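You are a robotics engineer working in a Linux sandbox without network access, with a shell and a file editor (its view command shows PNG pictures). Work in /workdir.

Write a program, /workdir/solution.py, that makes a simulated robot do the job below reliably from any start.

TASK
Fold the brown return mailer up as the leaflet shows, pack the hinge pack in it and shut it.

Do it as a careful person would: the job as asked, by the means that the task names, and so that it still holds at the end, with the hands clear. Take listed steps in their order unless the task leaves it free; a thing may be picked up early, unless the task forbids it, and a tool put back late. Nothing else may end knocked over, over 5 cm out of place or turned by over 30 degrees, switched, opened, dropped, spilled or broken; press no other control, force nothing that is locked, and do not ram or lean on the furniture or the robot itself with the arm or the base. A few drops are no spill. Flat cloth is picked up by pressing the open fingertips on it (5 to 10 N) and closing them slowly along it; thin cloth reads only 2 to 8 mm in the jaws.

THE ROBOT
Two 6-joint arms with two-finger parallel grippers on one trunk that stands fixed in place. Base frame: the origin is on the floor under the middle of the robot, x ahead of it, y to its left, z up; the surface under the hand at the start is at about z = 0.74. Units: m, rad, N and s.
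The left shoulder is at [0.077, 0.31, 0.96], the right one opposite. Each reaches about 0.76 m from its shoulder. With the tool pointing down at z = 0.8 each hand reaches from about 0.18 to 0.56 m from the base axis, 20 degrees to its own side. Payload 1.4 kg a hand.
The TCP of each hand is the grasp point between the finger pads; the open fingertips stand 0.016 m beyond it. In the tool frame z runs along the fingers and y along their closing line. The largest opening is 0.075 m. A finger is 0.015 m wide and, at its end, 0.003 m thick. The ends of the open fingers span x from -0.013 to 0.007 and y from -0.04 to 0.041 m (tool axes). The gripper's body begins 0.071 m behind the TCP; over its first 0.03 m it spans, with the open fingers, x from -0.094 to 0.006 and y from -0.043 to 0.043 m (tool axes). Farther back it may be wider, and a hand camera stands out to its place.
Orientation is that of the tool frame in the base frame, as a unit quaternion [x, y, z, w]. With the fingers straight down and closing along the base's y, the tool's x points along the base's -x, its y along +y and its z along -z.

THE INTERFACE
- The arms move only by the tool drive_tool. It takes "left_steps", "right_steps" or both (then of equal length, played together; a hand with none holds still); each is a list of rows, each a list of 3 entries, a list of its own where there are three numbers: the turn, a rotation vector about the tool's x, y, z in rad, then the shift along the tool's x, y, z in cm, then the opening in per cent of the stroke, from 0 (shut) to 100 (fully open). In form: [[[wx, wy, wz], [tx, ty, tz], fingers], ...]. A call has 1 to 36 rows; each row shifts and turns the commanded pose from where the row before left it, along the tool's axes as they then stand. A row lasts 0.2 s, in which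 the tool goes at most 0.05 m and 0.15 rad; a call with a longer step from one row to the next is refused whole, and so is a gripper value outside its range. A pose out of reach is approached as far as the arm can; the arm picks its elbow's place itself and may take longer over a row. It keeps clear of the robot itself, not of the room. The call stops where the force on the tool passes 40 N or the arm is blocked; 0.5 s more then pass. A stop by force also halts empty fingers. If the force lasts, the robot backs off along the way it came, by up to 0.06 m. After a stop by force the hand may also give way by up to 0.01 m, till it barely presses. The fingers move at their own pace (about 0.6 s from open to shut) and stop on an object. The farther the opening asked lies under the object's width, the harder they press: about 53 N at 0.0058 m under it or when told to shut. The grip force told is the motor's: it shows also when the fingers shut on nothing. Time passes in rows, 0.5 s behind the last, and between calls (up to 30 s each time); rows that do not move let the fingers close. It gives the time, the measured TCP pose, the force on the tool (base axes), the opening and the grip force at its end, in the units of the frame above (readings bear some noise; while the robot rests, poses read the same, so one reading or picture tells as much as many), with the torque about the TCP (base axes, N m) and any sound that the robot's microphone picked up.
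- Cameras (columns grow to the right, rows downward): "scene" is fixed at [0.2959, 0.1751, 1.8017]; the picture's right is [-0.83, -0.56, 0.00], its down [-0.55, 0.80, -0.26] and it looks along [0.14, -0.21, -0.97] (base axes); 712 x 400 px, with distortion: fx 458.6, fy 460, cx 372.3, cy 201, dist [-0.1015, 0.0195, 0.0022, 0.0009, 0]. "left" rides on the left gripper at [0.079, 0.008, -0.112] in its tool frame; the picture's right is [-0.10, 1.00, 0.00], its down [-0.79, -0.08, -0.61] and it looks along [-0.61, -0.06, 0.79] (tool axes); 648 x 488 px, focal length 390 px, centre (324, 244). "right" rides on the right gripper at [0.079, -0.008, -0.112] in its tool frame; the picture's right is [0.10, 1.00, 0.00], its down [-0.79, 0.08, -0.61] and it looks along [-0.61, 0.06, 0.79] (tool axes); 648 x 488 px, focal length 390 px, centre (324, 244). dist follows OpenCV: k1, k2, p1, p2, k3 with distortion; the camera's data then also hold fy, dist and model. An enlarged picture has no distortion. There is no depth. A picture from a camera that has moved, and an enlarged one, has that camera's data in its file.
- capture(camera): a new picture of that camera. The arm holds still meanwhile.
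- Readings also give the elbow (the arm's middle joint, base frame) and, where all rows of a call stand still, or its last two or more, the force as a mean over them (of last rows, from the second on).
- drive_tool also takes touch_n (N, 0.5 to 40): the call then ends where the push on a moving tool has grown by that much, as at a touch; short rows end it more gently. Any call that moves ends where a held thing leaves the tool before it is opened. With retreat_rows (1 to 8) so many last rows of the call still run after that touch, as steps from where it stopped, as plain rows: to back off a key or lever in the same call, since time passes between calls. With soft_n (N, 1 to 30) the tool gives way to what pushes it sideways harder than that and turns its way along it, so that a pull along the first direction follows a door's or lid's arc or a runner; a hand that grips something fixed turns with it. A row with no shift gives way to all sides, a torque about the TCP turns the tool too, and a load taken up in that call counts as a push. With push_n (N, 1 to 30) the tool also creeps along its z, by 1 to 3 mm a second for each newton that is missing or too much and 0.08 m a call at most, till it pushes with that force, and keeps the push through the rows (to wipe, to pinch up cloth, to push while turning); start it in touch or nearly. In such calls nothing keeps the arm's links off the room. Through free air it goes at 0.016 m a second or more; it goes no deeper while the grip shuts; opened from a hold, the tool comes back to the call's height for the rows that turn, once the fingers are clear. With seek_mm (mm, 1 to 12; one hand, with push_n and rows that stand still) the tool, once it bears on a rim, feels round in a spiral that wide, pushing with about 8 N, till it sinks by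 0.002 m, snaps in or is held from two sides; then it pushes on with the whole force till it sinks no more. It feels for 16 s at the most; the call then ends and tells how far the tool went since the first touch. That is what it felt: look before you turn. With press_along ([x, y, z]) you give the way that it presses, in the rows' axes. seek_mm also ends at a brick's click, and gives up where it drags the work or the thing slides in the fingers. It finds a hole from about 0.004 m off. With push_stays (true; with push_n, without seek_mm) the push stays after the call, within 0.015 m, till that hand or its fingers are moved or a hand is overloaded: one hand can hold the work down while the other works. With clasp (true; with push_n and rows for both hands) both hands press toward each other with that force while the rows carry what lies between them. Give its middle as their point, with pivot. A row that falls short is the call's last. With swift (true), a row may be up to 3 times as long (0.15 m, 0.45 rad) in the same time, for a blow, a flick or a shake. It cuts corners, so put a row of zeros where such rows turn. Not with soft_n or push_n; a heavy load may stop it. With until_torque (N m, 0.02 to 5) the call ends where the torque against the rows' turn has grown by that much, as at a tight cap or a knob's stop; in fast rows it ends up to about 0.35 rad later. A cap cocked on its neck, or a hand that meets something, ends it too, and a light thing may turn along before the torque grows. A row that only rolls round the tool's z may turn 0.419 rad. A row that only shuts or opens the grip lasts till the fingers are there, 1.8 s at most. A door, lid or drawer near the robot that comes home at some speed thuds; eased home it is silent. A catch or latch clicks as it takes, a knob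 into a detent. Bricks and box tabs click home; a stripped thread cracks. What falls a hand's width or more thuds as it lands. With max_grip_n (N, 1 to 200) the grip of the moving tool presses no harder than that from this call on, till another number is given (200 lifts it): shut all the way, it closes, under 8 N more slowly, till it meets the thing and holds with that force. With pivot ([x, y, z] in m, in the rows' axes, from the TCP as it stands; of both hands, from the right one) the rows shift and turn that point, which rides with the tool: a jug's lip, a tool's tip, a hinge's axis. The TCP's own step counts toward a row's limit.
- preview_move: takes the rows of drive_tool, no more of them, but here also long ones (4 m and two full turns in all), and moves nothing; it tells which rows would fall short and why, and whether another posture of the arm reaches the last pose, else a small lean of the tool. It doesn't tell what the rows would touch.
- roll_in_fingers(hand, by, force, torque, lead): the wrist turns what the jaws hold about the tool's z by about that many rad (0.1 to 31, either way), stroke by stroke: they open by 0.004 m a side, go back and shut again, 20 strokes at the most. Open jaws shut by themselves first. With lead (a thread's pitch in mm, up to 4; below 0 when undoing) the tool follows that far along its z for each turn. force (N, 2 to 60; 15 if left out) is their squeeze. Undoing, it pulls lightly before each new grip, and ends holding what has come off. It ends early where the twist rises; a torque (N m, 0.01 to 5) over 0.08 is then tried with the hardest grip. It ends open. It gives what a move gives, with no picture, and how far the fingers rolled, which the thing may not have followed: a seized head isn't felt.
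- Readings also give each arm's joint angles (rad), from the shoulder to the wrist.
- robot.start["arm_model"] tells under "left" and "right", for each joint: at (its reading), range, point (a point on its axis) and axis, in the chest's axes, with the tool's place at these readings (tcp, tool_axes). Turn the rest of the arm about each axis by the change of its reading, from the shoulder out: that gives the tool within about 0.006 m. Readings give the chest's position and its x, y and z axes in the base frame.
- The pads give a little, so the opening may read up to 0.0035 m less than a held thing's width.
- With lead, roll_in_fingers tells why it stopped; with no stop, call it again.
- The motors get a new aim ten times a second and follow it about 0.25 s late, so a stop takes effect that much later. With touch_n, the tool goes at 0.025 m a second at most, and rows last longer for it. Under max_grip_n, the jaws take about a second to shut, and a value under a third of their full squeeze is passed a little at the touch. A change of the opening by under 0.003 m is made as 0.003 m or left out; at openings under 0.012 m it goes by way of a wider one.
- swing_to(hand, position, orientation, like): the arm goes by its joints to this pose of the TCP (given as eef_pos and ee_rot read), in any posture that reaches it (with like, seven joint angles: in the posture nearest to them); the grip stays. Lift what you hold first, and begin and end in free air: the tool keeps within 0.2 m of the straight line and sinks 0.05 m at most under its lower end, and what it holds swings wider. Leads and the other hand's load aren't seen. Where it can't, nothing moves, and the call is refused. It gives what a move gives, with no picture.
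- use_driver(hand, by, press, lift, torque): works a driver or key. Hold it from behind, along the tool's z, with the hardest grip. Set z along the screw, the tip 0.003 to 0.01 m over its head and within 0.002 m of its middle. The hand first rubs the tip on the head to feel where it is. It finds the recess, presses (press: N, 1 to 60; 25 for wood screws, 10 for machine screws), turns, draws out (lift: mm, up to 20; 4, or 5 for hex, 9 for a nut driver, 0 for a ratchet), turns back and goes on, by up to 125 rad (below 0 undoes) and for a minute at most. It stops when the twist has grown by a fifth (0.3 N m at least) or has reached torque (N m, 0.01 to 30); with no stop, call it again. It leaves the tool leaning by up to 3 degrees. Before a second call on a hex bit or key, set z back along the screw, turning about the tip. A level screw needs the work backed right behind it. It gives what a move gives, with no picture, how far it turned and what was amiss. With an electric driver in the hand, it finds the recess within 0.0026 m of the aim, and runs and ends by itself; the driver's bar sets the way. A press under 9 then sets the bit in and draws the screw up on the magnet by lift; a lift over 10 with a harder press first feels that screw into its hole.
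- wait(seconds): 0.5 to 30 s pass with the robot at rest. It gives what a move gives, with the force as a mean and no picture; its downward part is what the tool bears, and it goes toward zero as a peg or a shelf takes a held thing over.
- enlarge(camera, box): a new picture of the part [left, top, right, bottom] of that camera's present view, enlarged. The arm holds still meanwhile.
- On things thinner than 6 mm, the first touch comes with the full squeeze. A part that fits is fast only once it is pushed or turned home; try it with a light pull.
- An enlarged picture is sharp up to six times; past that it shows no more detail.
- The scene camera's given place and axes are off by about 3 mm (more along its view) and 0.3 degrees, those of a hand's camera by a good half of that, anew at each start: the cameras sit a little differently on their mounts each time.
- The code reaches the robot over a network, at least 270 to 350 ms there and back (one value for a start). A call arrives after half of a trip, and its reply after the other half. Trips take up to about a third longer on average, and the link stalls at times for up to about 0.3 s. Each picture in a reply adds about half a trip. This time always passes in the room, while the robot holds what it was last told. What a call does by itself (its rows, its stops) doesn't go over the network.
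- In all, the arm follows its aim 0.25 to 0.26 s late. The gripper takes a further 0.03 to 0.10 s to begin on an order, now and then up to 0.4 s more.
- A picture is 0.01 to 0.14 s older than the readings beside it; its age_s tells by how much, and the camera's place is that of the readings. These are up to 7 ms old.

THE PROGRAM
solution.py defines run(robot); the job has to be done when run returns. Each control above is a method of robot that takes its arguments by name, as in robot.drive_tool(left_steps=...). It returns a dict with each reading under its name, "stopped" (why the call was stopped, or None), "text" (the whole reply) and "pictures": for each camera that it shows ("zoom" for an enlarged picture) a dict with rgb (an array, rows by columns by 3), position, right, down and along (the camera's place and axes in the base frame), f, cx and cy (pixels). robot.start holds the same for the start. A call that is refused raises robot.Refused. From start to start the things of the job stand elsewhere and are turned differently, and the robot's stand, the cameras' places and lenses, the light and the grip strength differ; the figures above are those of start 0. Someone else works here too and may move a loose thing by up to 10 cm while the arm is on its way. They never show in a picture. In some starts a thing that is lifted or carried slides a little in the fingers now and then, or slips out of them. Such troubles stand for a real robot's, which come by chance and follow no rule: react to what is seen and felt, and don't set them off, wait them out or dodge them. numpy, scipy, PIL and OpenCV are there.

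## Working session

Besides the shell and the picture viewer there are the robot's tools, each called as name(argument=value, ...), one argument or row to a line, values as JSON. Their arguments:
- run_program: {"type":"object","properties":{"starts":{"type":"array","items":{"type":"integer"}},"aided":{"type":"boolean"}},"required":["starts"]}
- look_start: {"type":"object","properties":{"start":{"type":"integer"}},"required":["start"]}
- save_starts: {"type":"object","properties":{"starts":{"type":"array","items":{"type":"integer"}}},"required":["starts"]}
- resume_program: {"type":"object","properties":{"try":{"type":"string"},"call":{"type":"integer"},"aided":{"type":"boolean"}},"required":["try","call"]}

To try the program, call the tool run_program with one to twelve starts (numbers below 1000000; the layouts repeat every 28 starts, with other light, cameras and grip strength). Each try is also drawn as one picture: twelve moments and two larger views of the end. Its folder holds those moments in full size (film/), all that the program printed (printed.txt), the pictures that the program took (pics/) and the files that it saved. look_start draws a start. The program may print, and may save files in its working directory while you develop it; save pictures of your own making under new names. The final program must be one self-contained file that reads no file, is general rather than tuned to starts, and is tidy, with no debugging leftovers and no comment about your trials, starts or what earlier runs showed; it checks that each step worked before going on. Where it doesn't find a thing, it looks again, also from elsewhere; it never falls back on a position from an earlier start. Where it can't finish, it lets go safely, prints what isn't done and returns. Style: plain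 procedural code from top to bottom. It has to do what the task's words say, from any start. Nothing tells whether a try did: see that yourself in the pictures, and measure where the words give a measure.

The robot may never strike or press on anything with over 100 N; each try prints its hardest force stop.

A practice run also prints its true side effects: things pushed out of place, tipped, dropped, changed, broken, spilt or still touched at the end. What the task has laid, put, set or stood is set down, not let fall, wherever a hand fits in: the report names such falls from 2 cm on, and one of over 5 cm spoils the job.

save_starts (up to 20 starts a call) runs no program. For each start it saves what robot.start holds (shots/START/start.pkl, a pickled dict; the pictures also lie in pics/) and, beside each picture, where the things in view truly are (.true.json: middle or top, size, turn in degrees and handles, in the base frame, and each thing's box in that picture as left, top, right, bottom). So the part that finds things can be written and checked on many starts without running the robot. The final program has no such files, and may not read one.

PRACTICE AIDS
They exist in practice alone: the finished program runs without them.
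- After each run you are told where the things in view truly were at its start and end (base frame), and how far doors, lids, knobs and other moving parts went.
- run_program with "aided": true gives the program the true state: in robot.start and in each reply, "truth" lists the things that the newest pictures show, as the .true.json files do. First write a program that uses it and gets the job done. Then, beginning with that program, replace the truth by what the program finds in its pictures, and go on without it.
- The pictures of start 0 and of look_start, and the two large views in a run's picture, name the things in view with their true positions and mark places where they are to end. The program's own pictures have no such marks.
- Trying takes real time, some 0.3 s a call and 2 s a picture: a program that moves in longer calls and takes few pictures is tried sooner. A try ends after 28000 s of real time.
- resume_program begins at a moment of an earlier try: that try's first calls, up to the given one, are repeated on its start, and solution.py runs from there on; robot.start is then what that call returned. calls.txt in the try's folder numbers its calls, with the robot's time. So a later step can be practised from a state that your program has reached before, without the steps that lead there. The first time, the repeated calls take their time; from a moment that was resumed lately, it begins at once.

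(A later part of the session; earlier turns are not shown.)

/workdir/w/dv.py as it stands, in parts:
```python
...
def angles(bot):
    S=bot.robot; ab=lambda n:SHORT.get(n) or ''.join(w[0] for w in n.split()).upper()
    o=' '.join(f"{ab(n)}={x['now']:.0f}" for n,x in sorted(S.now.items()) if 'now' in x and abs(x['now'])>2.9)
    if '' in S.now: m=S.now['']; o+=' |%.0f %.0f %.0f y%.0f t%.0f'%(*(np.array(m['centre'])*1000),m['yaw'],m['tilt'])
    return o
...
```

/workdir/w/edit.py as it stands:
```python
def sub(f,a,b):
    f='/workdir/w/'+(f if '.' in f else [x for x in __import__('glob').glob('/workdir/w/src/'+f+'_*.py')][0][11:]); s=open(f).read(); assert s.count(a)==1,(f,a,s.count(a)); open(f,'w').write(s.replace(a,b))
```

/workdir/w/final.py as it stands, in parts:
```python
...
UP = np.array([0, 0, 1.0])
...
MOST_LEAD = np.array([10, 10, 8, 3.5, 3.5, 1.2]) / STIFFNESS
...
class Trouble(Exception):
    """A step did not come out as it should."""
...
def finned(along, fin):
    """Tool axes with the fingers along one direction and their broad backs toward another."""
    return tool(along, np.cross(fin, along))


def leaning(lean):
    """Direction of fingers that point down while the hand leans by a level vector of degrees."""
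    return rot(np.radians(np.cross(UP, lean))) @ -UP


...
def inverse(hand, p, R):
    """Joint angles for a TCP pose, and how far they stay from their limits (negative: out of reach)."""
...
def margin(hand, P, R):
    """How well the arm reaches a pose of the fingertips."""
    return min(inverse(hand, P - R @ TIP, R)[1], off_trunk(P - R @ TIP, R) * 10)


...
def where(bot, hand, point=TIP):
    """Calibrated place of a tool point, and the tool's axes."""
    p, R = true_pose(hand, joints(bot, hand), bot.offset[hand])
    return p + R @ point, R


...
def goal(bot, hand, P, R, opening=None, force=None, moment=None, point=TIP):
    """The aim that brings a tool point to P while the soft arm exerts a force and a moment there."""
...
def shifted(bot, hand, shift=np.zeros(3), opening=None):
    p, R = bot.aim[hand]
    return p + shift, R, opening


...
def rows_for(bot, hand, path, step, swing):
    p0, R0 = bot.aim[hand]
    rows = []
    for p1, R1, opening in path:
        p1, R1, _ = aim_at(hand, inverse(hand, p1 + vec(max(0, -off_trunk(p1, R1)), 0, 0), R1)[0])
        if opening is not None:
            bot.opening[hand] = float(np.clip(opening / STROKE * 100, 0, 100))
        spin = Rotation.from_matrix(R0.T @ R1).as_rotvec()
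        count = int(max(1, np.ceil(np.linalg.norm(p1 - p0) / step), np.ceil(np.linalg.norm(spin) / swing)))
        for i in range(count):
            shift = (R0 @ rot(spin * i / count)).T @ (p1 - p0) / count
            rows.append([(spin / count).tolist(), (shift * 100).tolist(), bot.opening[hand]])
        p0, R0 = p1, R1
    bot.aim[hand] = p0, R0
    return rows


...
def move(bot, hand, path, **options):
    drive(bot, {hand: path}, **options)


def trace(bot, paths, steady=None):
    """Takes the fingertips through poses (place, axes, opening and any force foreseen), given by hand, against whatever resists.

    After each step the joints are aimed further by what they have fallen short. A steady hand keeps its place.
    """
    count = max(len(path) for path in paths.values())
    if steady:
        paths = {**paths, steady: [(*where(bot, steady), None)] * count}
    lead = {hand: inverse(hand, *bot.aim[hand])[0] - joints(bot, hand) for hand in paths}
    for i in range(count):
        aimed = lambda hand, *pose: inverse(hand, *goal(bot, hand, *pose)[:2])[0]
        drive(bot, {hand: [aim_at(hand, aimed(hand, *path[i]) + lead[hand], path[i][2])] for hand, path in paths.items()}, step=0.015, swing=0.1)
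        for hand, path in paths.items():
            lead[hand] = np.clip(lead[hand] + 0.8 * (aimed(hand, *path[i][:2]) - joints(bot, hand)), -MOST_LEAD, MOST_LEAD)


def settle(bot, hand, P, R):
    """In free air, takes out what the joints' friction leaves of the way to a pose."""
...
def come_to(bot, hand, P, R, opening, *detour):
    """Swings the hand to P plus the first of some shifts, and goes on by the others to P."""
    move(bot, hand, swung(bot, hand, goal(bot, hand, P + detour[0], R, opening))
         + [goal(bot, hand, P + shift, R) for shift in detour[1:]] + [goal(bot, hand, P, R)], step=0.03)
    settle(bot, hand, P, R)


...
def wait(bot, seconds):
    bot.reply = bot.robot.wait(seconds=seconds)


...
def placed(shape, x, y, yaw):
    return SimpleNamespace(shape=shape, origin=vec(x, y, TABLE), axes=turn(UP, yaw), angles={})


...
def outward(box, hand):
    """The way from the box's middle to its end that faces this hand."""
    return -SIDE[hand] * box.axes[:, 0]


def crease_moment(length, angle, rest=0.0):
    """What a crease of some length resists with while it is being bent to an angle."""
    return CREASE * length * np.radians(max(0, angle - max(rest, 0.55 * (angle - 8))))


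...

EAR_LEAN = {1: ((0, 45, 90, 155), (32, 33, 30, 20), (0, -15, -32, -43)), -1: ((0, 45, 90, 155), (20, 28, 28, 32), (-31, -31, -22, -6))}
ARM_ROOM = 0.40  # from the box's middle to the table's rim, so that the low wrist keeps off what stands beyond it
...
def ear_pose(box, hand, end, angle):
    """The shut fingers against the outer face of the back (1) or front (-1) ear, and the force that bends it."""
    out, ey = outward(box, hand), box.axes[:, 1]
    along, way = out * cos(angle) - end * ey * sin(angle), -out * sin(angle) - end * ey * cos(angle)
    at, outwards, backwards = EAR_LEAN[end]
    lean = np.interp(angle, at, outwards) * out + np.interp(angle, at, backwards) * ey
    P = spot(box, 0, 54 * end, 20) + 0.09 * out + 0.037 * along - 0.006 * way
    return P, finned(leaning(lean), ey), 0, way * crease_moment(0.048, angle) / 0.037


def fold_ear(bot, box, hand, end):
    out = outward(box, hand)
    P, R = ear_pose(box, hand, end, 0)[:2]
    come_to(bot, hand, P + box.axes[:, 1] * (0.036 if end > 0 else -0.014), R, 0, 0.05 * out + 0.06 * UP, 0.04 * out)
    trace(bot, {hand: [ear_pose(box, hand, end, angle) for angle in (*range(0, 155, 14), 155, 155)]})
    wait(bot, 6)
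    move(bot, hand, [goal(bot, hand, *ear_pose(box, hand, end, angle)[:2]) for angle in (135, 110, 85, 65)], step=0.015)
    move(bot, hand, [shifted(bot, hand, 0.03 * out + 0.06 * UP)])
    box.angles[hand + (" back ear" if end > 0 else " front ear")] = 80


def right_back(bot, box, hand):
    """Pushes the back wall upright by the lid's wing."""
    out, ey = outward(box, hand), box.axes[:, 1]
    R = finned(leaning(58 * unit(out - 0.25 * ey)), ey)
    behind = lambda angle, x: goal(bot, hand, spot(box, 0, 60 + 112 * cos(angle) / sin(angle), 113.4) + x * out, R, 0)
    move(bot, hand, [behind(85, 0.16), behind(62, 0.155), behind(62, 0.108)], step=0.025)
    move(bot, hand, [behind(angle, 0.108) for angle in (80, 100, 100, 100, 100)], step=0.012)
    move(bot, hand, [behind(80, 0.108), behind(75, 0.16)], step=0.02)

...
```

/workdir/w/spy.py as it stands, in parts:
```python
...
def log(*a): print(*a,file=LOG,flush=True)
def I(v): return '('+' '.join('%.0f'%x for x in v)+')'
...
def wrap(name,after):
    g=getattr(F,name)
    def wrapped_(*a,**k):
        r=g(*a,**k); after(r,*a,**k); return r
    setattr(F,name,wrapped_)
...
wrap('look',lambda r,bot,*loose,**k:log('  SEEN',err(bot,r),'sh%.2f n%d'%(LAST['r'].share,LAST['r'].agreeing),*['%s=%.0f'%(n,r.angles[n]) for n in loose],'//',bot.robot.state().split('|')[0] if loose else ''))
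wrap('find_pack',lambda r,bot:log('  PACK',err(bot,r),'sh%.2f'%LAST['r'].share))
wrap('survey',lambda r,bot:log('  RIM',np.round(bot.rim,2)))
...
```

run_program(
  starts=[64,63,69,72],
  aided=true,
)

```text
start 64: the program ran to its end; ended at 1239 s after 630 calls; force stops 0; side effects: none; picture: runs/081_start64/film.png
truly, at the start (base frame, m): brown return mailer middle [0.399, -0.235, 0.741], turned -112.0 degrees; hinge pack middle [0.533, 0.016, 0.753], turned -88.0 degrees; brown return mailer inside top [0.403, -0.237, 0.743], turned -112.0 degrees; brown return mailer right front ear middle [0.283, -0.311, 0.741], turned to -0.0 degrees (shut 90.0, open 0.0); brown return mailer right outer wall middle [0.354, -0.346, 0.741], turned to -0.0 degrees (shut 90.0, open 0.0); brown return mailer right wall top middle [0.343, -0.374, 0.741], turned to 0.0 degrees (shut 90.0, open 0.0); brown return mailer right inner wall middle [0.332, -0.401, 0.741], turned to 0.0 degrees (shut 90.0, open 0.0); brown return mailer front wall middle [0.325, -0.205, 0.741], turned to -0.0 degrees (shut 90.0, open 0.0); brown return mailer right back ear middle [0.43, -0.37, 0.741], turned to 0.0 degrees (shut 90.0, open 0.0); brown return mailer back wall middle [0.474, -0.266, 0.741], turned to -0.0 degrees (shut 90.0, open 0.0); brown return mailer right lid wing middle [0.51, -0.389, 0.741], turned to 0.0 degrees (shut 90.0, open 0.0); brown return mailer left front ear middle [0.368, -0.1, 0.741], turned to -0.0 degrees (shut 90.0, open 0.0); brown return mailer left outer wall middle [0.444, -0.124, 0.741], turned to -0.0 degrees (shut 90.0, open 0.0); brown return mailer lid middle [0.547, -0.295, 0.741], turned to -0.0 degrees (shut 90.0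, open 0.0); brown return mailer left back ear middle [0.515, -0.16, 0.741], turned to 0.0 degrees (shut 90.0, open 0.0); brown return mailer left wall top middle [0.455, -0.096, 0.741], turned to 0.0 degrees (shut 90.0, open 0.0)
truly, at the end (base frame, m): brown return mailer middle [0.414, 0.004, 0.741], turned -151.0 degrees; hinge pack middle [0.422, -0.021, 0.756], turned -151.0 degrees; brown return mailer inside top [0.416, 0.0, 0.743], turned -151.0 degrees; brown return mailer right wall top middle [0.335, -0.039, 0.795], turned to 84.6 degrees (shut 90.0, open 0.0); brown return mailer front wall middle [0.388, 0.052, 0.768], turned to 89.2 degrees (shut 90.0, open 0.0); brown return mailer tuck flap middle [0.39, 0.049, 0.767], turned to 88.2 degrees (shut 90.0, open 0.0); brown return mailer right outer wall middle [0.332, -0.041, 0.768], turned to 89.5 degrees (shut 90.0, open 0.0); brown return mailer right inner wall middle [0.338, -0.037, 0.769], turned to 94.6 degrees (shut 90.0, open 0.0); brown return mailer right lid wing middle [0.342, -0.036, 0.773], turned to 88.8 degrees (shut 90.0, open 0.0); brown return mailer left front ear middle [0.479, 0.074, 0.767], turned to 89.5 degrees (shut 90.0, open 0.0); brown return mailer back wall middle [0.44, -0.043, 0.768], turned to 91.3 degrees (shut 90.0, open 0.0); brown return mailer left wall top middle [0.493, 0.047, 0.795], turned to 82.6 degrees (shut 90.0, open 0.0); island right top drawer middle [0.601, 0.464, 0.65], slid to 0.0 (shut 0.0, open 0.351); brown return mailer left lid wing middle [0.487, 0.043, 0.773], turned to 88.8 degrees (shut 90.0, open 0.0); brown return mailer lid middle [0.414, 0.004, 0.792], turned to 91.3 degrees (shut 90.0, open 0.0); brown return mailer left inner wall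 middle [0.49, 0.045, 0.769], turned to 96.6 degrees (shut 90.0, open 0.0)
truly, parts that move: brown return mailer right front ear turns from 90 (shut) to 0 (open) degrees: -0 at the start, -0 to 167.2 on the way, 89.5 at the end; brown return mailer right outer wall turns from 90 (shut) to 0 (open) degrees: -0 at the start, -1.7 to 90.5 on the way, 89.5 at the end; brown return mailer right wall top turns from 90 (shut) to 0 (open) degrees: 0 at the start, -2.8 to 99.4 on the way, 84.6 at the end; brown return mailer right inner wall turns from 90 (shut) to 0 (open) degrees: 0 at the start, -2.5 to 107.2 on the way, 94.6 at the end; brown return mailer front wall turns from 90 (shut) to 0 (open) degrees: -0 at the start, -0 to 114.7 on the way, 89.2 at the end; brown return mailer right back ear turns from 90 (shut) to 0 (open) degrees: 0 at the start, -28.7 to 151.5 on the way, 89.5 at the end; brown return mailer back wall turns from 90 (shut) to 0 (open) degrees: -0 at the start, -0 to 148.4 on the way, 91.3 at the end; brown return mailer right lid wing turns from 90 (shut) to 0 (open) degrees: 0 at the start, 0 to 141.3 on the way, 88.8 at the end
DONE

start 63: the program ran to its end; ended at 1266 s after 601 calls; force stops 0; side effects: none; picture: runs/081_start63/film.png
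truly, at the start (base frame, m): brown return mailer middle [0.491, -0.164, 0.741], turned -172.0 degrees; hinge pack middle [0.663, 0.141, 0.753], turned -90.0 degrees; brown return mailer inside top [0.491, -0.168, 0.743], turned -172.0 degrees; brown return mailer right inner wall middle [0.313, -0.187, 0.741], turned to -0.0 degrees (shut 90.0, open 0.0); brown return mailer right wall top middle [0.342, -0.183, 0.741], turned to -0.0 degrees (shut 90.0, open 0.0); brown return mailer right outer wall middle [0.372, -0.179, 0.741], turned to -0.0 degrees (shut 90.0, open 0.0); brown return mailer right back ear middle [0.389, -0.257, 0.741], turned to 0.0 degrees (shut 90.0, open 0.0); brown return mailer right front ear middle [0.368, -0.1, 0.741], turned to -0.0 degrees (shut 90.0, open 0.0); brown return mailer right lid wing middle [0.411, -0.336, 0.741], turned to 0.0 degrees (shut 90.0, open 0.0); brown return mailer back wall middle [0.501, -0.244, 0.741], turned to -0.0 degrees (shut 90.0, open 0.0); brown return mailer lid middle [0.511, -0.322, 0.741], turned to -0.0 degrees (shut 90.0, open 0.0); brown return mailer front wall middle [0.48, -0.084, 0.741], turned to 0.0 degrees (shut 90.0, open 0.0); brown return mailer tuck flap middle [0.521, -0.396, 0.741], turned to -0.0 degrees (shut 90.0, open 0.0); brown return mailer left back ear middle [0.613, -0.227, 0.741], turned to 0.0 degrees (shut 90.0, open 0.0); brown return mailer left outer wall middle [0.61, -0.148, 0.741], turned to -0.0 degrees (shut 90.0, open 0.0); brown return mailer left lid wing middle [0.612, -0.31, 0.741], turned to 0.0 degrees (shut 90.0, open 0.0)
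truly, at the end (base frame, m): brown return mailer middle [0.41, 0.016, 0.741], turned -151.0 degrees; hinge pack middle [0.426, -0.005, 0.756], turned -151.0 degrees; brown return mailer inside top [0.412, 0.012, 0.743], turned -151.0 degrees; brown return mailer front wall middle [0.384, 0.063, 0.768], turned to 89.3 degrees (shut 90.0, open 0.0); brown return mailer tuck flap middle [0.386, 0.061, 0.767], turned to 88.1 degrees (shut 90.0, open 0.0); brown return mailer right wall top middle [0.331, -0.028, 0.795], turned to 80.2 degrees (shut 90.0, open 0.0); brown return mailer right outer wall middle [0.328, -0.029, 0.768], turned to 89.6 degrees (shut 90.0, open 0.0); brown return mailer right inner wall middle [0.335, -0.026, 0.77], turned to 99.0 degrees (shut 90.0, open 0.0); brown return mailer right lid wing middle [0.338, -0.024, 0.773], turned to 88.8 degrees (shut 90.0, open 0.0); brown return mailer left wall top middle [0.489, 0.059, 0.795], turned to 81.5 degrees (shut 90.0, open 0.0); brown return mailer lid middle [0.411, 0.015, 0.792], turned to 91.4 degrees (shut 90.0, open 0.0); brown return mailer back wall middle [0.436, -0.031, 0.768], turned to 91.2 degrees (shut 90.0, open 0.0); brown return mailer left lid wing middle [0.483, 0.055, 0.773], turned to 88.8 degrees (shut 90.0, open 0.0); brown return mailer left inner wall middle [0.486, 0.058, 0.769], turned to 97.6 degrees (shut 90.0, open 0.0); brown return mailer left outer wall middle [0.492, 0.061, 0.768], turned to 89.5 degrees (shut 90.0, open 0.0)
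truly, parts that move: brown return mailer right inner wall turns from 90 (shut) to 0 (open) degrees: -0 at the start, -0 to 106.9 on the way, 99 at the end; brown return mailer right wall top turns from 90 (shut) to 0 (open) degrees: -0 at the start, -0 to 99 on the way, 80.2 at the end; brown return mailer right outer wall turns from 90 (shut) to 0 (open) degrees: -0 at the start, -0.6 to 90.5 on the way, 89.6 at the end; brown return mailer right back ear turns from 90 (shut) to 0 (open) degrees: 0 at the start, -16.8 to 151 on the way, 89.5 at the end; brown return mailer right front ear turns from 90 (shut) to 0 (open) degrees: -0 at the start, -0 to 167.7 on the way, 89.5 at the end; brown return mailer right lid wing turns from 90 (shut) to 0 (open) degrees: 0 at the start, -0.1 to 140.3 on the way, 88.8 at the end; brown return mailer back wall turns from 90 (shut) to 0 (open) degrees: -0 at the start, -0 to 143.7 on the way, 91.2 at the end; brown return mailer lid turns from 90 (shut) to 0 (open) degrees: -0 at the start, -1.5 to 91.4 on the way, 91.4 at the end
DONE

start 69: the program ran to its end; ended at 1362 s after 733 calls; force stops 0; side effects: mailer right front ear is still touched; picture: runs/081_start69/film.png
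truly, at the start (base frame, m): brown return mailer middle [0.423, -0.094, 0.741], turned 122.0 degrees; hinge pack middle [0.632, 0.091, 0.753], turned -88.0 degrees; brown return mailer inside top [0.42, -0.096, 0.743], turned 122.0 degrees; brown return mailer right inner wall middle [0.329, 0.058, 0.741], turned to 0.0 degrees (shut 90.0, open 0.0); brown return mailer right wall top middle [0.344, 0.033, 0.741], turned to 0.0 degrees (shut 90.0, open 0.0); brown return mailer right outer wall middle [0.36, 0.008, 0.741], turned to -0.0 degrees (shut 90.0, open 0.0); brown return mailer lid middle [0.287, -0.178, 0.741], turned to -0.0 degrees (shut 90.0, open 0.0); brown return mailer right front ear middle [0.431, 0.044, 0.741], turned to -0.0 degrees (shut 90.0, open 0.0); brown return mailer right back ear middle [0.296, -0.04, 0.741], turned to 0.0 degrees (shut 90.0, open 0.0); brown return mailer tuck flap middle [0.223, -0.218, 0.741], turned to -0.0 degrees (shut 90.0, open 0.0); brown return mailer back wall middle [0.354, -0.137, 0.741], turned to -0.0 degrees (shut 90.0, open 0.0); brown return mailer right lid wing middle [0.233, -0.093, 0.741], turned to 0.0 degrees (shut 90.0, open 0.0); brown return mailer left lid wing middle [0.34, -0.265, 0.741], turned to 0.0 degrees (shut 90.0, open 0.0); brown return mailer left back ear middle [0.415, -0.232, 0.741], turned to 0.0 degrees (shut 90.0, open 0.0); brown return mailer left outer wall middle [0.486, -0.196, 0.741], turned to -0.0 degrees (shut 90.0, open 0.0); brown return mailer front wall middle [0.491, -0.052, 0.741], turned to 0.0 degrees (shut 90.0, open 0.0)
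truly, at the end (base frame, m): brown return mailer middle [0.37, 0.026, 0.741], turned -61.0 degrees; hinge pack middle [0.536, 0.276, 0.753], turned -90.0 degrees; brown return mailer inside top [0.374, 0.028, 0.743], turned -61.0 degrees; brown return mailer right front ear middle [0.39, -0.078, 0.766], turned to 63.0 degrees (shut 90.0, open 0.0); brown return mailer right outer wall middle [0.428, -0.079, 0.741], turned to -0.0 degrees (shut 90.0, open 0.0); brown return mailer right wall top middle [0.442, -0.105, 0.744], turned to 38.8 degrees (shut 90.0, open 0.0); brown return mailer right back ear middle [0.443, -0.04, 0.767], turned to 82.8 degrees (shut 90.0, open 0.0); brown return mailer right inner wall middle [0.453, -0.124, 0.762], turned to 1.1 degrees (shut 90.0, open 0.0); brown return mailer front wall middle [0.323, 0.0, 0.768], turned to 91.2 degrees (shut 90.0, open 0.0); brown return mailer right lid wing middle [0.444, -0.027, 0.849], turned to 89.9 degrees (shut 90.0, open 0.0); brown return mailer back wall middle [0.418, 0.052, 0.768], turned to 88.2 degrees (shut 90.0, open 0.0); brown return mailer lid middle [0.421, 0.054, 0.847], turned to -0.8 degrees (shut 90.0, open 0.0); brown return mailer left inner wall middle [0.328, 0.101, 0.769], turned to 93.7 degrees (shut 90.0, open 0.0); brown return mailer left front ear middle [0.3, 0.09, 0.766], turned to 89.5 degrees (shut 90.0, open 0.0); brown return mailer left wall top middle [0.326, 0.105, 0.795], turned to 85.5 degrees (shut 90.0, open 0.0); brown return mailer left outer wall middle [0.325, 0.108, 0.768], turned to 89.5 degrees (shut 90.0, open 0.0)
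truly, parts that move: brown return mailer right inner wall turns from 90 (shut) to 0 (open) degrees: 0 at the start, -1.5 to 13.6 on the way, 1.1 at the end; brown return mailer right wall top turns from 90 (shut) to 0 (open) degrees: 0 at the start, 0 to 76.7 on the way, 38.8 at the end; brown return mailer right outer wall turns from 90 (shut) to 0 (open) degrees: -0 at the start, -1.8 to 14.8 on the way, -0 at the end; brown return mailer lid turns from 90 (shut) to 0 (open) degrees: -0 at the start, -6.7 to 4.2 on the way, -0.8 at the end; brown return mailer right front ear turns from 90 (shut) to 0 (open) degrees: -0 at the start, -0 to 172 on the way, 63 at the end; brown return mailer right back ear turns from 90 (shut) to 0 (open) degrees: 0 at the start, -27.8 to 141.9 on the way, 82.8 at the end; brown return mailer tuck flap turns from 90 (shut) to 0 (open) degrees: -0 at the start, -0 to -0 on the way, -0 at the end; brown return mailer back wall turns from 90 (shut) to 0 (open) degrees: -0 at the start, -0 to 147.9 on the way, 88.2 at the end
TROUBLE 4 the side wall's tabs don't click
TROUBLE 4 the side wall's tabs don't click
TROUBLE 4 the side wall's tabs don't click
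TROUBLE 4 the side wall's tabs don't click

start 72: the program ran to its end; ended at 1218 s after 603 calls; force stops 0; side effects: none; picture: runs/081_start72/film.png
truly, at the start (base frame, m): brown return mailer middle [0.462, -0.174, 0.741], turned -57.0 degrees; hinge pack middle [0.677, 0.081, 0.753], turned -88.0 degrees; brown return mailer inside top [0.465, -0.172, 0.743], turned -57.0 degrees; brown return mailer front wall middle [0.394, -0.218, 0.741], turned to 0.0 degrees (shut 90.0, open 0.0); brown return mailer left front ear middle [0.333, -0.122, 0.741], turned to -0.0 degrees (shut 90.0, open 0.0); brown return mailer left outer wall middle [0.396, -0.074, 0.741], turned to -0.0 degrees (shut 90.0, open 0.0); brown return mailer left wall top middle [0.38, -0.049, 0.741], turned to 0.0 degrees (shut 90.0, open 0.0); brown return mailer right front ear middle [0.457, -0.313, 0.741], turned to -0.0 degrees (shut 90.0, open 0.0); brown return mailer left inner wall middle [0.364, -0.024, 0.741], turned to 0.0 degrees (shut 90.0, open 0.0); brown return mailer right outer wall middle [0.527, -0.275, 0.741], turned to -0.0 degrees (shut 90.0, open 0.0); brown return mailer back wall middle [0.529, -0.13, 0.741], turned to -0.0 degrees (shut 90.0, open 0.0); brown return mailer left back ear middle [0.466, -0.036, 0.741], turned to 0.0 degrees (shut 90.0, open 0.0); brown return mailer right wall top middle [0.543, -0.3, 0.741], turned to 0.0 degrees (shut 90.0, open 0.0); brown return mailer right inner wall middle [0.559, -0.324, 0.741], turned to 0.0 degrees (shut 90.0, open 0.0); brown return mailer right back ear middle [0.59, -0.226, 0.741], turned to 0.0 degrees (shut 90.0, open 0.0); brown return mailer lid middle [0.595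, -0.087, 0.741], turned to -0.0 degrees (shut 90.0, open 0.0)
truly, at the end (base frame, m): brown return mailer middle [0.418, 0.001, 0.741], turned -152.0 degrees; hinge pack middle [0.427, -0.023, 0.756], turned -152.0 degrees; brown return mailer inside top [0.42, -0.002, 0.743], turned -152.0 degrees; brown return mailer right wall top middle [0.339, -0.041, 0.795], turned to 83.0 degrees (shut 90.0, open 0.0); brown return mailer right outer wall middle [0.336, -0.042, 0.768], turned to 89.5 degrees (shut 90.0, open 0.0); brown return mailer right inner wall middle [0.342, -0.039, 0.769], turned to 96.2 degrees (shut 90.0, open 0.0); brown return mailer right lid wing middle [0.346, -0.037, 0.773], turned to 88.8 degrees (shut 90.0, open 0.0); brown return mailer front wall middle [0.393, 0.049, 0.768], turned to 89.2 degrees (shut 90.0, open 0.0); brown return mailer tuck flap middle [0.394, 0.047, 0.767], turned to 88.3 degrees (shut 90.0, open 0.0); brown return mailer left front ear middle [0.483, 0.071, 0.767], turned to 89.5 degrees (shut 90.0, open 0.0); brown return mailer back wall middle [0.443, -0.046, 0.768], turned to 91.3 degrees (shut 90.0, open 0.0); brown return mailer left wall top middle [0.498, 0.044, 0.795], turned to 81.5 degrees (shut 90.0, open 0.0); brown return mailer lid middle [0.419, 0.001, 0.792], turned to 91.2 degrees (shut 90.0, open 0.0); brown return mailer left lid wing middle [0.491, 0.04, 0.773], turned to 88.8 degrees (shut 90.0, open 0.0); brown return mailer left inner wall middle [0.495, 0.042, 0.769], turned to 97.6 degrees (shut 90.0, open 0.0); brown return mailer left outer wall middle [0.501, 0.045, 0.768], turned to 89.5 degrees (shut 90.0, open 0.0)
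truly, parts that move: brown return mailer front wall turns from 90 (shut) to 0 (open) degrees: 0 at the start, 0 to 114.5 on the way, 89.2 at the end; brown return mailer left front ear turns from 90 (shut) to 0 (open) degrees: -0 at the start, -0 to 167.4 on the way, 89.5 at the end; brown return mailer left outer wall turns from 90 (shut) to 0 (open) degrees: -0 at the start, -0.1 to 90.6 on the way, 89.5 at the end; brown return mailer left wall top turns from 90 (shut) to 0 (open) degrees: 0 at the start, 0 to 95.2 on the way, 81.5 at the end; brown return mailer right front ear turns from 90 (shut) to 0 (open) degrees: -0 at the start, -0 to 169.1 on the way, 89.5 at the end; brown return mailer left inner wall turns from 90 (shut) to 0 (open) degrees: 0 at the start, 0 to 108 on the way, 97.6 at the end; brown return mailer right outer wall turns from 90 (shut) to 0 (open) degrees: -0 at the start, -0.4 to 90.5 on the way, 89.5 at the end; brown return mailer back wall turns from 90 (shut) to 0 (open) degrees: -0 at the start, -0 to 144.9 on the way, 91.3 at the end
DONE
```

```bash
cd /workdir; w/T "081*" 170; n=$(grep -E '^\[[0-9]+\] roll_side' runs/081_start69/log.txt | sed -n 4p | sed -E 's/\[([0-9]+).*/\1/'); grep -A3 'STEP 4' runs/081_start69/log.txt | grep SEEN; w/S 081_start69 $((n-1)) $((n+12)) 's/ P[0-9].*//; s/ LIW=10.//'; n=$(grep -E '^\[[0-9]+\] roll_side' runs/081_start72/log.txt | sed -n 4p | sed -E 's/\[([0-9]+).*/\1/'); w/S 081_start72 $((n-1)) $((n+7)) 's/ P[0-9].*//; s/ LIW=10.//'
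```

```text
# 081_start63 0@0 1@41 2@134 3@224 4@317 5@405 6@437 7@475 8@515 9@541 
== DONE
# 081_start64 0@0 1@39 2@133 3@248 4@347 5@436 6@467 7@504 8@542 9@568 
[458] lay_pack<stow_pack l(7 6 23) f(1 2 -4) c2 g51 B=89 F=90 |408 11 741 y-91 t0 !! the left forearm leant on something, up to 5 N
== DONE
# 081_start69 0@0 1@38 2@129 3@246 4@342 
T: the side wall's tabs don't click @ close_end seat_tabs
T: the side wall's tabs don't click @ close_end seat_tabs
T: the side wall's tabs don't click @ close_end seat_tabs
T: the side wall's tabs don't click @ close_end seat_tabs
# 081_start72 0@0 1@41 2@155 3@221 4@320 5@412 6@440 7@480 8@519 9@542 
[399] trace<roll_side l(-96 -7 16) f(-0 -0 -12) c1 g9 r(77 -7 15) f(0 1 -4) c1 g24 F=89 |408 2 742 y-90 t0 !! stopped in row 1 (right hand): the held thing left the tool
== DONE
  SEEN at 406 -63 y-90 err -1.1 0.2 y-0.6 sh0.98 n158 lid=4 // B=88 F=88 LFE=90 LWT=79 RBE=-13 
[397] fold_ear l(-96 -10 13) f(1 0 -12) c13 g8 r(140 -25 75) f(3 -2 4) c5 g0 RBE=54 |409 7 y-89
[398] roll_side l(-92 -8 15) f(-0 -2 1) c3 g8 r(140 -25 75) f(3 -3 4) c1 g0 RBE=54 |409 3 753 y-90 t7
[399] come_to l(-92 -8 15) f(-0 -2 1) c2 g8 r(221 -21 11) f(-2 -2 -1) c2 g0 RBE=54 |409 3 753 y-90 t7
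[400] roll_side l(-92 -8 15) f(-0 -2 1) c3 g8 r(183 -11 16) f(-3 -3 1) c1 g0 RBE=54 |409 4 753 y-90 t7
[401] roll_side l(-93 -12 13) f(-1 1 -12) c11 g8 r(183 -10 16) f(-5 -4 2) c3 g0 RBE=54 RIW=10 ROW=7 RWT=11 |408 5 742 y-89
[402] trace l(-94 -11 13) f(1 1 -12) c11 g9 r(176 -9 35) f(-3 -2 4) c4 g0 RBE=54 RIW=14 ROW=7 RWT=22 |408 5 743 y-89 t1
[403] trace l(-94 -12 13) f(1 1 -12) c12 g9 r(166 -5 58) f(-5 -3 2) c8 g0 RBE=55 RIW=12 ROW=8 RWT=50 |409 5 743 y-89 t1
[404] trace l(-94 -11 13) f(0 1 -12) c13 g8 r(150 -6 73) f(-5 -7 2) c2 g0 RBE=55 RWT=27 |408 5 742 y-89
[405] trace l(-94 -11 13) f(1 2 -12) c11 g8 r(138 -10 80) f(-4 -7 3) c1 g8 RBE=55 RWT=27 |408 5 y-89
[406] trace l(-94 -11 13) f(1 2 -12) c11 g8 r(129 -9 80) f(-3 -6 2) c2 g15 RBE=55 RWT=27 |408 5 y-89
[407] trace l(-94 -11 13) f(1 2 -12) c11 g8 r(117 -8 77) f(-2 -6 3) c2 g28 RBE=55 RWT=27 |408 5 y-89
[408] trace l(-94 -11 13) f(1 2 -12) c12 g8 r(105 -9 75) f(-1 -3 0) c2 g40 RBE=55 RWT=27 |408 5 y-89
[409] trace l(-94 -11 13) f(1 2 -12) c12 g8 r(99 -8 73) f(-1 -4 3) c2 g45 RBE=55 RWT=27 |408 5 y-89
[410] trace l(-94 -11 13) f(0 1 -12) c11 g8 r(93 -7 72) f(-1 -6 4) c2 g50 RBE=55 RWT=27 |408 5 y-89
[374] fold_ear l(-96 -9 14) f(-2 -2 -12) c13 g9 r(142 -25 77) f(1 1 2) c3 g0 |407 -1 y-90
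[375] roll_side l(-93 -7 16) f(-4 -3 1) c3 g9 r(141 -25 77) f(1 1 2) c2 g0 |408 0 753 y-90 t7
[376] come_to l(-94 -7 16) f(-2 -2 1) c2 g9 r(222 -20 10) f(-0 -0 -1) c4 g0 |408 0 753 y-90 t7
[377] roll_side l(-94 -7 16) f(-2 -2 1) c0 g9 r(183 -9 16) f(-1 -1 1) c5 g0 |408 0 753 y-90 t7
[378] roll_side l(-97 -10 14) f(-0 0 -12) c12 g9 r(183 -9 16) f(-2 -1 2) c3 g0 RIW=6 ROW=11 RWT=7 |407 2 y-90
[379] trace l(-98 -10 14) f(-0 -1 -12) c13 g9 r(175 -9 41) f(-3 -2 2) c4 g0 RIW=8 ROW=21 RWT=9 |407 2 742 y-90
[380] trace l(-98 -10 14) f(-0 -1 -12) c12 g9 r(164 -8 56) f(-3 -1 2) c3 g0 RIW=8 ROW=32 RWT=9 |407 2 742 y-90
[381] trace l(-98 -10 14) f(-0 -1 -12) c12 g9 r(152 -8 70) f(-1 -0 2) c4 g0 RIW=7 ROW=44 RWT=8 |407 2 742 y-90
[382] trace l(-98 -10 14) f(-1 -1 -12) c12 g9 r(141 -8 77) f(-2 -2 3) c3 g8 RIW=7 ROW=55 RWT=8 |407 2 742 y-90
```

```bash
cd /workdir; w/S 081_start69 355 380 's/ P[0-9].*//; s/ LIW=10.//; s/ l\([^)]*\) f\([^)]*\) c[0-9]+ g[0-9]+//; s/ g0//' ; grep SEEN runs/081_start69/log.txt | tail -9 | cut -c1-110| head -4; for r in 63 64 69 72; do grep -E '^\[[0-9]+\] fold_ear' runs/081_start$r/log.txt | grep -oE ' [LR][BF]E=-?[0-9]+' | tr -d '\n' | python3 -c "
import sys,re,collections
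d=collections.OrderedDict()
for k,v in re.findall(r'(\w+)=(-?\d+)',sys.stdin.read()):
    l=d.setdefault(k,[]); 
    if not l or l[-1]!=v: l.append(v)
print({k:' '.join(v[:9]) for k,v in d.items()})"; done
```

```text
[355] come_to RBE=-13 |408 2 y-90
[356] trace RBE=-13 |408 2 y-90
[357] trace RBE=-13 |408 2 y-90
[358] trace RBE=-13 |408 2 y-90
[359] hold_by_side RBE=-13 |408 3 y-90
  weak fit sh1.00 n111 [0.5 1.1]
  SEEN at 410 -0 y-90 err -0.7 0.5 y-0.2 sh1.00 n111 // 
[361] come_to r(126 96 23) f(-0 12 -1) c8 RBE=-13 |408 3 y-90
[362] trace r(127 96 20) f(-0 10 -1) c4 RBE=-13 |408 3 y-90
[363] trace r(130 63 16) f(-1 -2 1) c7 |408 3 742 y-90
[364] trace r(128 51 18) f(-1 -10 2) c5 RBE=19 |408 3 742 y-90
[365] trace r(125 40 20) f(-1 -5 1) c8 RBE=35 |408 3 y-90
[366] trace r(120 30 20) f(-1 -5 1) c4 RBE=50 |407 3 y-90
[367] trace r(113 24 20) f(-1 -3 1) c5 RBE=64 |407 3 y-90
[368] trace r(105 20 20) f(-0 -4 3) c2 RBE=75 |407 3 y-90
[369] trace r(98 18 21) f(-1 -0 3) c3 |407 3 y-90
[370] trace r(91 22 24) f(-2 -3 1) c3 |408 4 742 y-90
[371] trace r(89 29 23) f(-4 -3 1) c6 |409 4 743 y-89 t1
[372] trace r(87 33 24) f(-9 -1 -1) c9 RLW=4 |410 5 743 y-89 t1
[373] trace r(40 27 36) f(-0 3 -2) c4 |411 6 742 y-88
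[374] trace r(55 39 27) f(-0 2 -1) c3 RBE=71 |411 6 742 y-88
[375] trace r(59 38 24) f(-1 1 -1) c1 RBE=71 |411 6 742 y-88
[376] trace r(59 34 20) f(0 0 -0) c2 RBE=71 |411 6 y-88
[377] fold_ear r(60 34 20) f(0 0 -0) c1 RBE=71 |411 6 y-88
[378] fold_ear r(109 21 22) f(0 5 -1) c7 RBE=36 |411 6 y-89
[379] fold_ear r(141 21 79) f(-0 -2 0) c3 RBE=54 |411 6 y-89
[380] come_to r(128 -74 20) f(-3 0 -0) c3 RBE=54 |411 6 y-89
  SEEN at 410 -0 y-90 err -0.7 0.5 y-0.2 sh1.00 n111 // 
  SEEN at 414 13 y-89 err 0.7 0.1 y0.0 sh0.93 n141 lid=4 // LBE=90 LFE=90 LIW=98 LOW=90 LWT=81 RBE=55 RFE=81 R
  SEEN at 413 19 y-90 err 0.8 6.9 y-0.4 sh0.98 n96 // 
  SEEN at 421 32 y-92 err 0.4 -0.1 y0.0 sh0.92 n139 lid=5 // F=91 LBE=90 LFE=90 LIW=96 LOW=90 LWT=84 RBE=55 RF
{'LBE': '147 87 90', 'RBE': '-5 144 83', 'LFE': '163 95 94 90', 'RFE': '166 98'}
{'LBE': '150 88 90', 'RBE': '-12 146 85', 'LFE': '161 95 94 90', 'RFE': '161 94'}
{'LBE': '144 84 90', 'RBE': '-13 71 36 54 71 40 54 140 75', 'LFE': '163 95 90', 'RFE': '168 99 83 79 80 172 103 61 83'}
{'LBE': '148 87 90', 'RBE': '-7 151 89', 'LFE': '160 93 90', 'RFE': '164 96'}
```

```bash
cd /workdir/w; cat > t5.py <<'E'
from off import *
def pose(box,hand,angle,tw,lb):
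    out,ey=outward(box,hand),box.axes[:,1]; P=ear_pose(box,hand,1,angle)[0]
    at,o,b=EAR_LEAN[1]; lean=np.interp(angle,at,o)*out+np.interp(angle,at,lb)*ey
    return P,finned(leaning(lean),ey*cos(tw)+out*sin(tw))
body=np.array([(x,y,z) for x in np.linspace(-.094,.006,11) for y in np.linspace(-.043,.043,9) for z in(-.071,-.086,-.101)])
for tw,lb in ((0,(0,-15,-32,-43)),(0,(0,-22,-39,-47)),(20,(0,-15,-32,-43)),(20,(0,-22,-38,-46)),(35,(0,-22,-38,-46)),(50,(0,-22,-38,-46)),(-25,(0,-22,-38,-46))):
  print(tw,lb)
  for hand,y in (('right',0),('left',0),('left',-.145)):
    box=placed(MAILER,.413,y,-90); out=outward(box,hand); o=[];m=[];zc=[]
    for a in (0,28,42,56,70,84,98,112,126,140,155):
        P,R=pose(box,hand,a,tw,lb); p=P-R@TIP; B=(p+body@R.T-box.origin); X,Y,Z=B@out*1000,B@box.axes[:,1]*1000,B[:,2]*1000
        lim=np.interp(Z,(56,60,70,85,100,137,152,205),(83,96,108,119,127,127,83,78))
        s=X<lim+4; o.append(Y[s].max() if s.any() else -99); m.append(margin(hand,P,R)); zc.append(min((p+R@CAMERA)[2]-TABLE-.03,Z.min()/1000))
    if y==0 and hand=='right': print('  ymax',I(o),'zmin %.0f'%(min(zc)*1000))
    print('  ',hand,y,'margin %.2f'%min(m),end='')
  print()
E
python3 t5.py
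```

```text
0 (0, -15, -32, -43)
  ymax (-99 -99 -99 22 46 42 42 46 44 43 45) zmin 29
   right 0 margin 0.72   left 0 margin 0.72   left -0.145 margin 0.47
0 (0, -22, -39, -47)
  ymax (-99 -99 -99 12 16 21 21 26 33 34 36) zmin 20
   right 0 margin 0.63   left 0 margin 0.63   left -0.145 margin 0.47
20 (0, -15, -32, -43)
  ymax (-99 -99 -99 15 11 17 26 38 44 48 52) zmin 44
   right 0 margin 0.70   left 0 margin 0.70   left -0.145 margin 0.53
20 (0, -22, -38, -46)
  ymax (-99 -99 -99 -3 2 7 8 21 35 40 42) zmin 38
   right 0 margin 0.62   left 0 margin 0.62   left -0.145 margin 0.53
35 (0, -22, -38, -46)
  ymax (-99 -99 -99 4 -0 -3 5 9 22 29 38) zmin 43
   right 0 margin 0.61   left 0 margin 0.61   left -0.145 margin 0.60
50 (0, -22, -38, -46)
  ymax (-99 -99 -99 -99 -1 -6 1 5 10 22 30) zmin 42
   right 0 margin 0.59   left 0 margin 0.59   left -0.145 margin 0.41
-25 (0, -22, -38, -46)
  ymax (140 85 56 39 28 30 26 27 35 37 39) zmin 11
   right 0 margin 0.66   left 0 margin 0.66   left -0.145 margin 0.44
```

```bash
cd /workdir/w; python3 - <<'E'
from edit import sub
sub('e','(0, -15, -32, -43))','(0, -20, -36, -45))')
sub('e','return P, finned(leaning(lean), ey), 0, way * crease_moment(0.048','return P, finned(leaning(lean), ey + 0.55 * max(end, 0) * out), 0, way * crease_moment(0.048')
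sub('e','''    come_to(bot, hand, P + box.axes[:, 1] * (0.036 if end > 0 else -0.014), R, 0, 0.05 * out + 0.06 * UP, 0.04 * out)
    trace(bot, {hand: [ear_pose(box, hand, end, angle) for angle in (*range(0, 155, 14), 155, 155)]})
    wait(bot, 6)
    move(bot, hand, [goal(bot, hand, *ear_pose(box, hand, end, angle)[:2]) for angle in (135, 110, 85, 65)], step=0.015)
    move(bot, hand, [shifted(bot, hand, 0.03 * out + 0.06 * UP)])
    box.angles[hand + (" back ear" if end > 0 else " front ear")] = 80
''','''    box.angles[hand + (" back ear" if end > 0 else " front ear")] = 80
    for _ in range(3):
        come_to(bot, hand, P + box.axes[:, 1] * (0.036 if end > 0 else -0.014), R, 0, 0.05 * out + 0.06 * UP, 0.04 * out)
        strayed = trace(bot, {hand: [ear_pose(box, hand, end, angle) for angle in (*range(0, 155, 14), 155, 155)]})
        wait(bot, 6)
        move(bot, hand, [goal(bot, hand, *ear_pose(box, hand, end, angle)[:2]) for angle in (135, 110, 85, 65)], step=0.015)
        move(bot, hand, [shifted(bot, hand, 0.03 * out + 0.06 * UP)])
        if max(strayed[3:]) < 0.016:
            return
    raise Trouble("the fingers catch while they fold an ear")
''')
sub('a','''    After each step the joints are aimed further by what they have fallen short. A steady hand keeps its place.
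''','''    After each step the joints are aimed further by what they have fallen short. A steady hand keeps its place.
    Gives how far the fingertips strayed at each step.
''')
sub('a','''    for i in range(count):
        aimed = lambda hand, *pose: inverse(hand, *goal(bot, hand, *pose)[:2])[0]
''','''    aimed, strayed = lambda hand, *pose: inverse(hand, *goal(bot, hand, *pose)[:2])[0], []
    for i in range(count):
''')
sub('a','''-MOST_LEAD, MOST_LEAD)
''','''-MOST_LEAD, MOST_LEAD)
        strayed.append(max(np.linalg.norm(where(bot, hand)[0] - path[i][0]) for hand, path in paths.items()))
    return strayed
''')
sub('spy.py','''wrap('find_pack',''','''wrap('trace',lambda r,*a,**k:len(r)>3 and log('  STRAY',I(np.array(r)*1000)))
wrap('find_pack',''')
E
./sol "tries=4"
```

```text
(no output)
```

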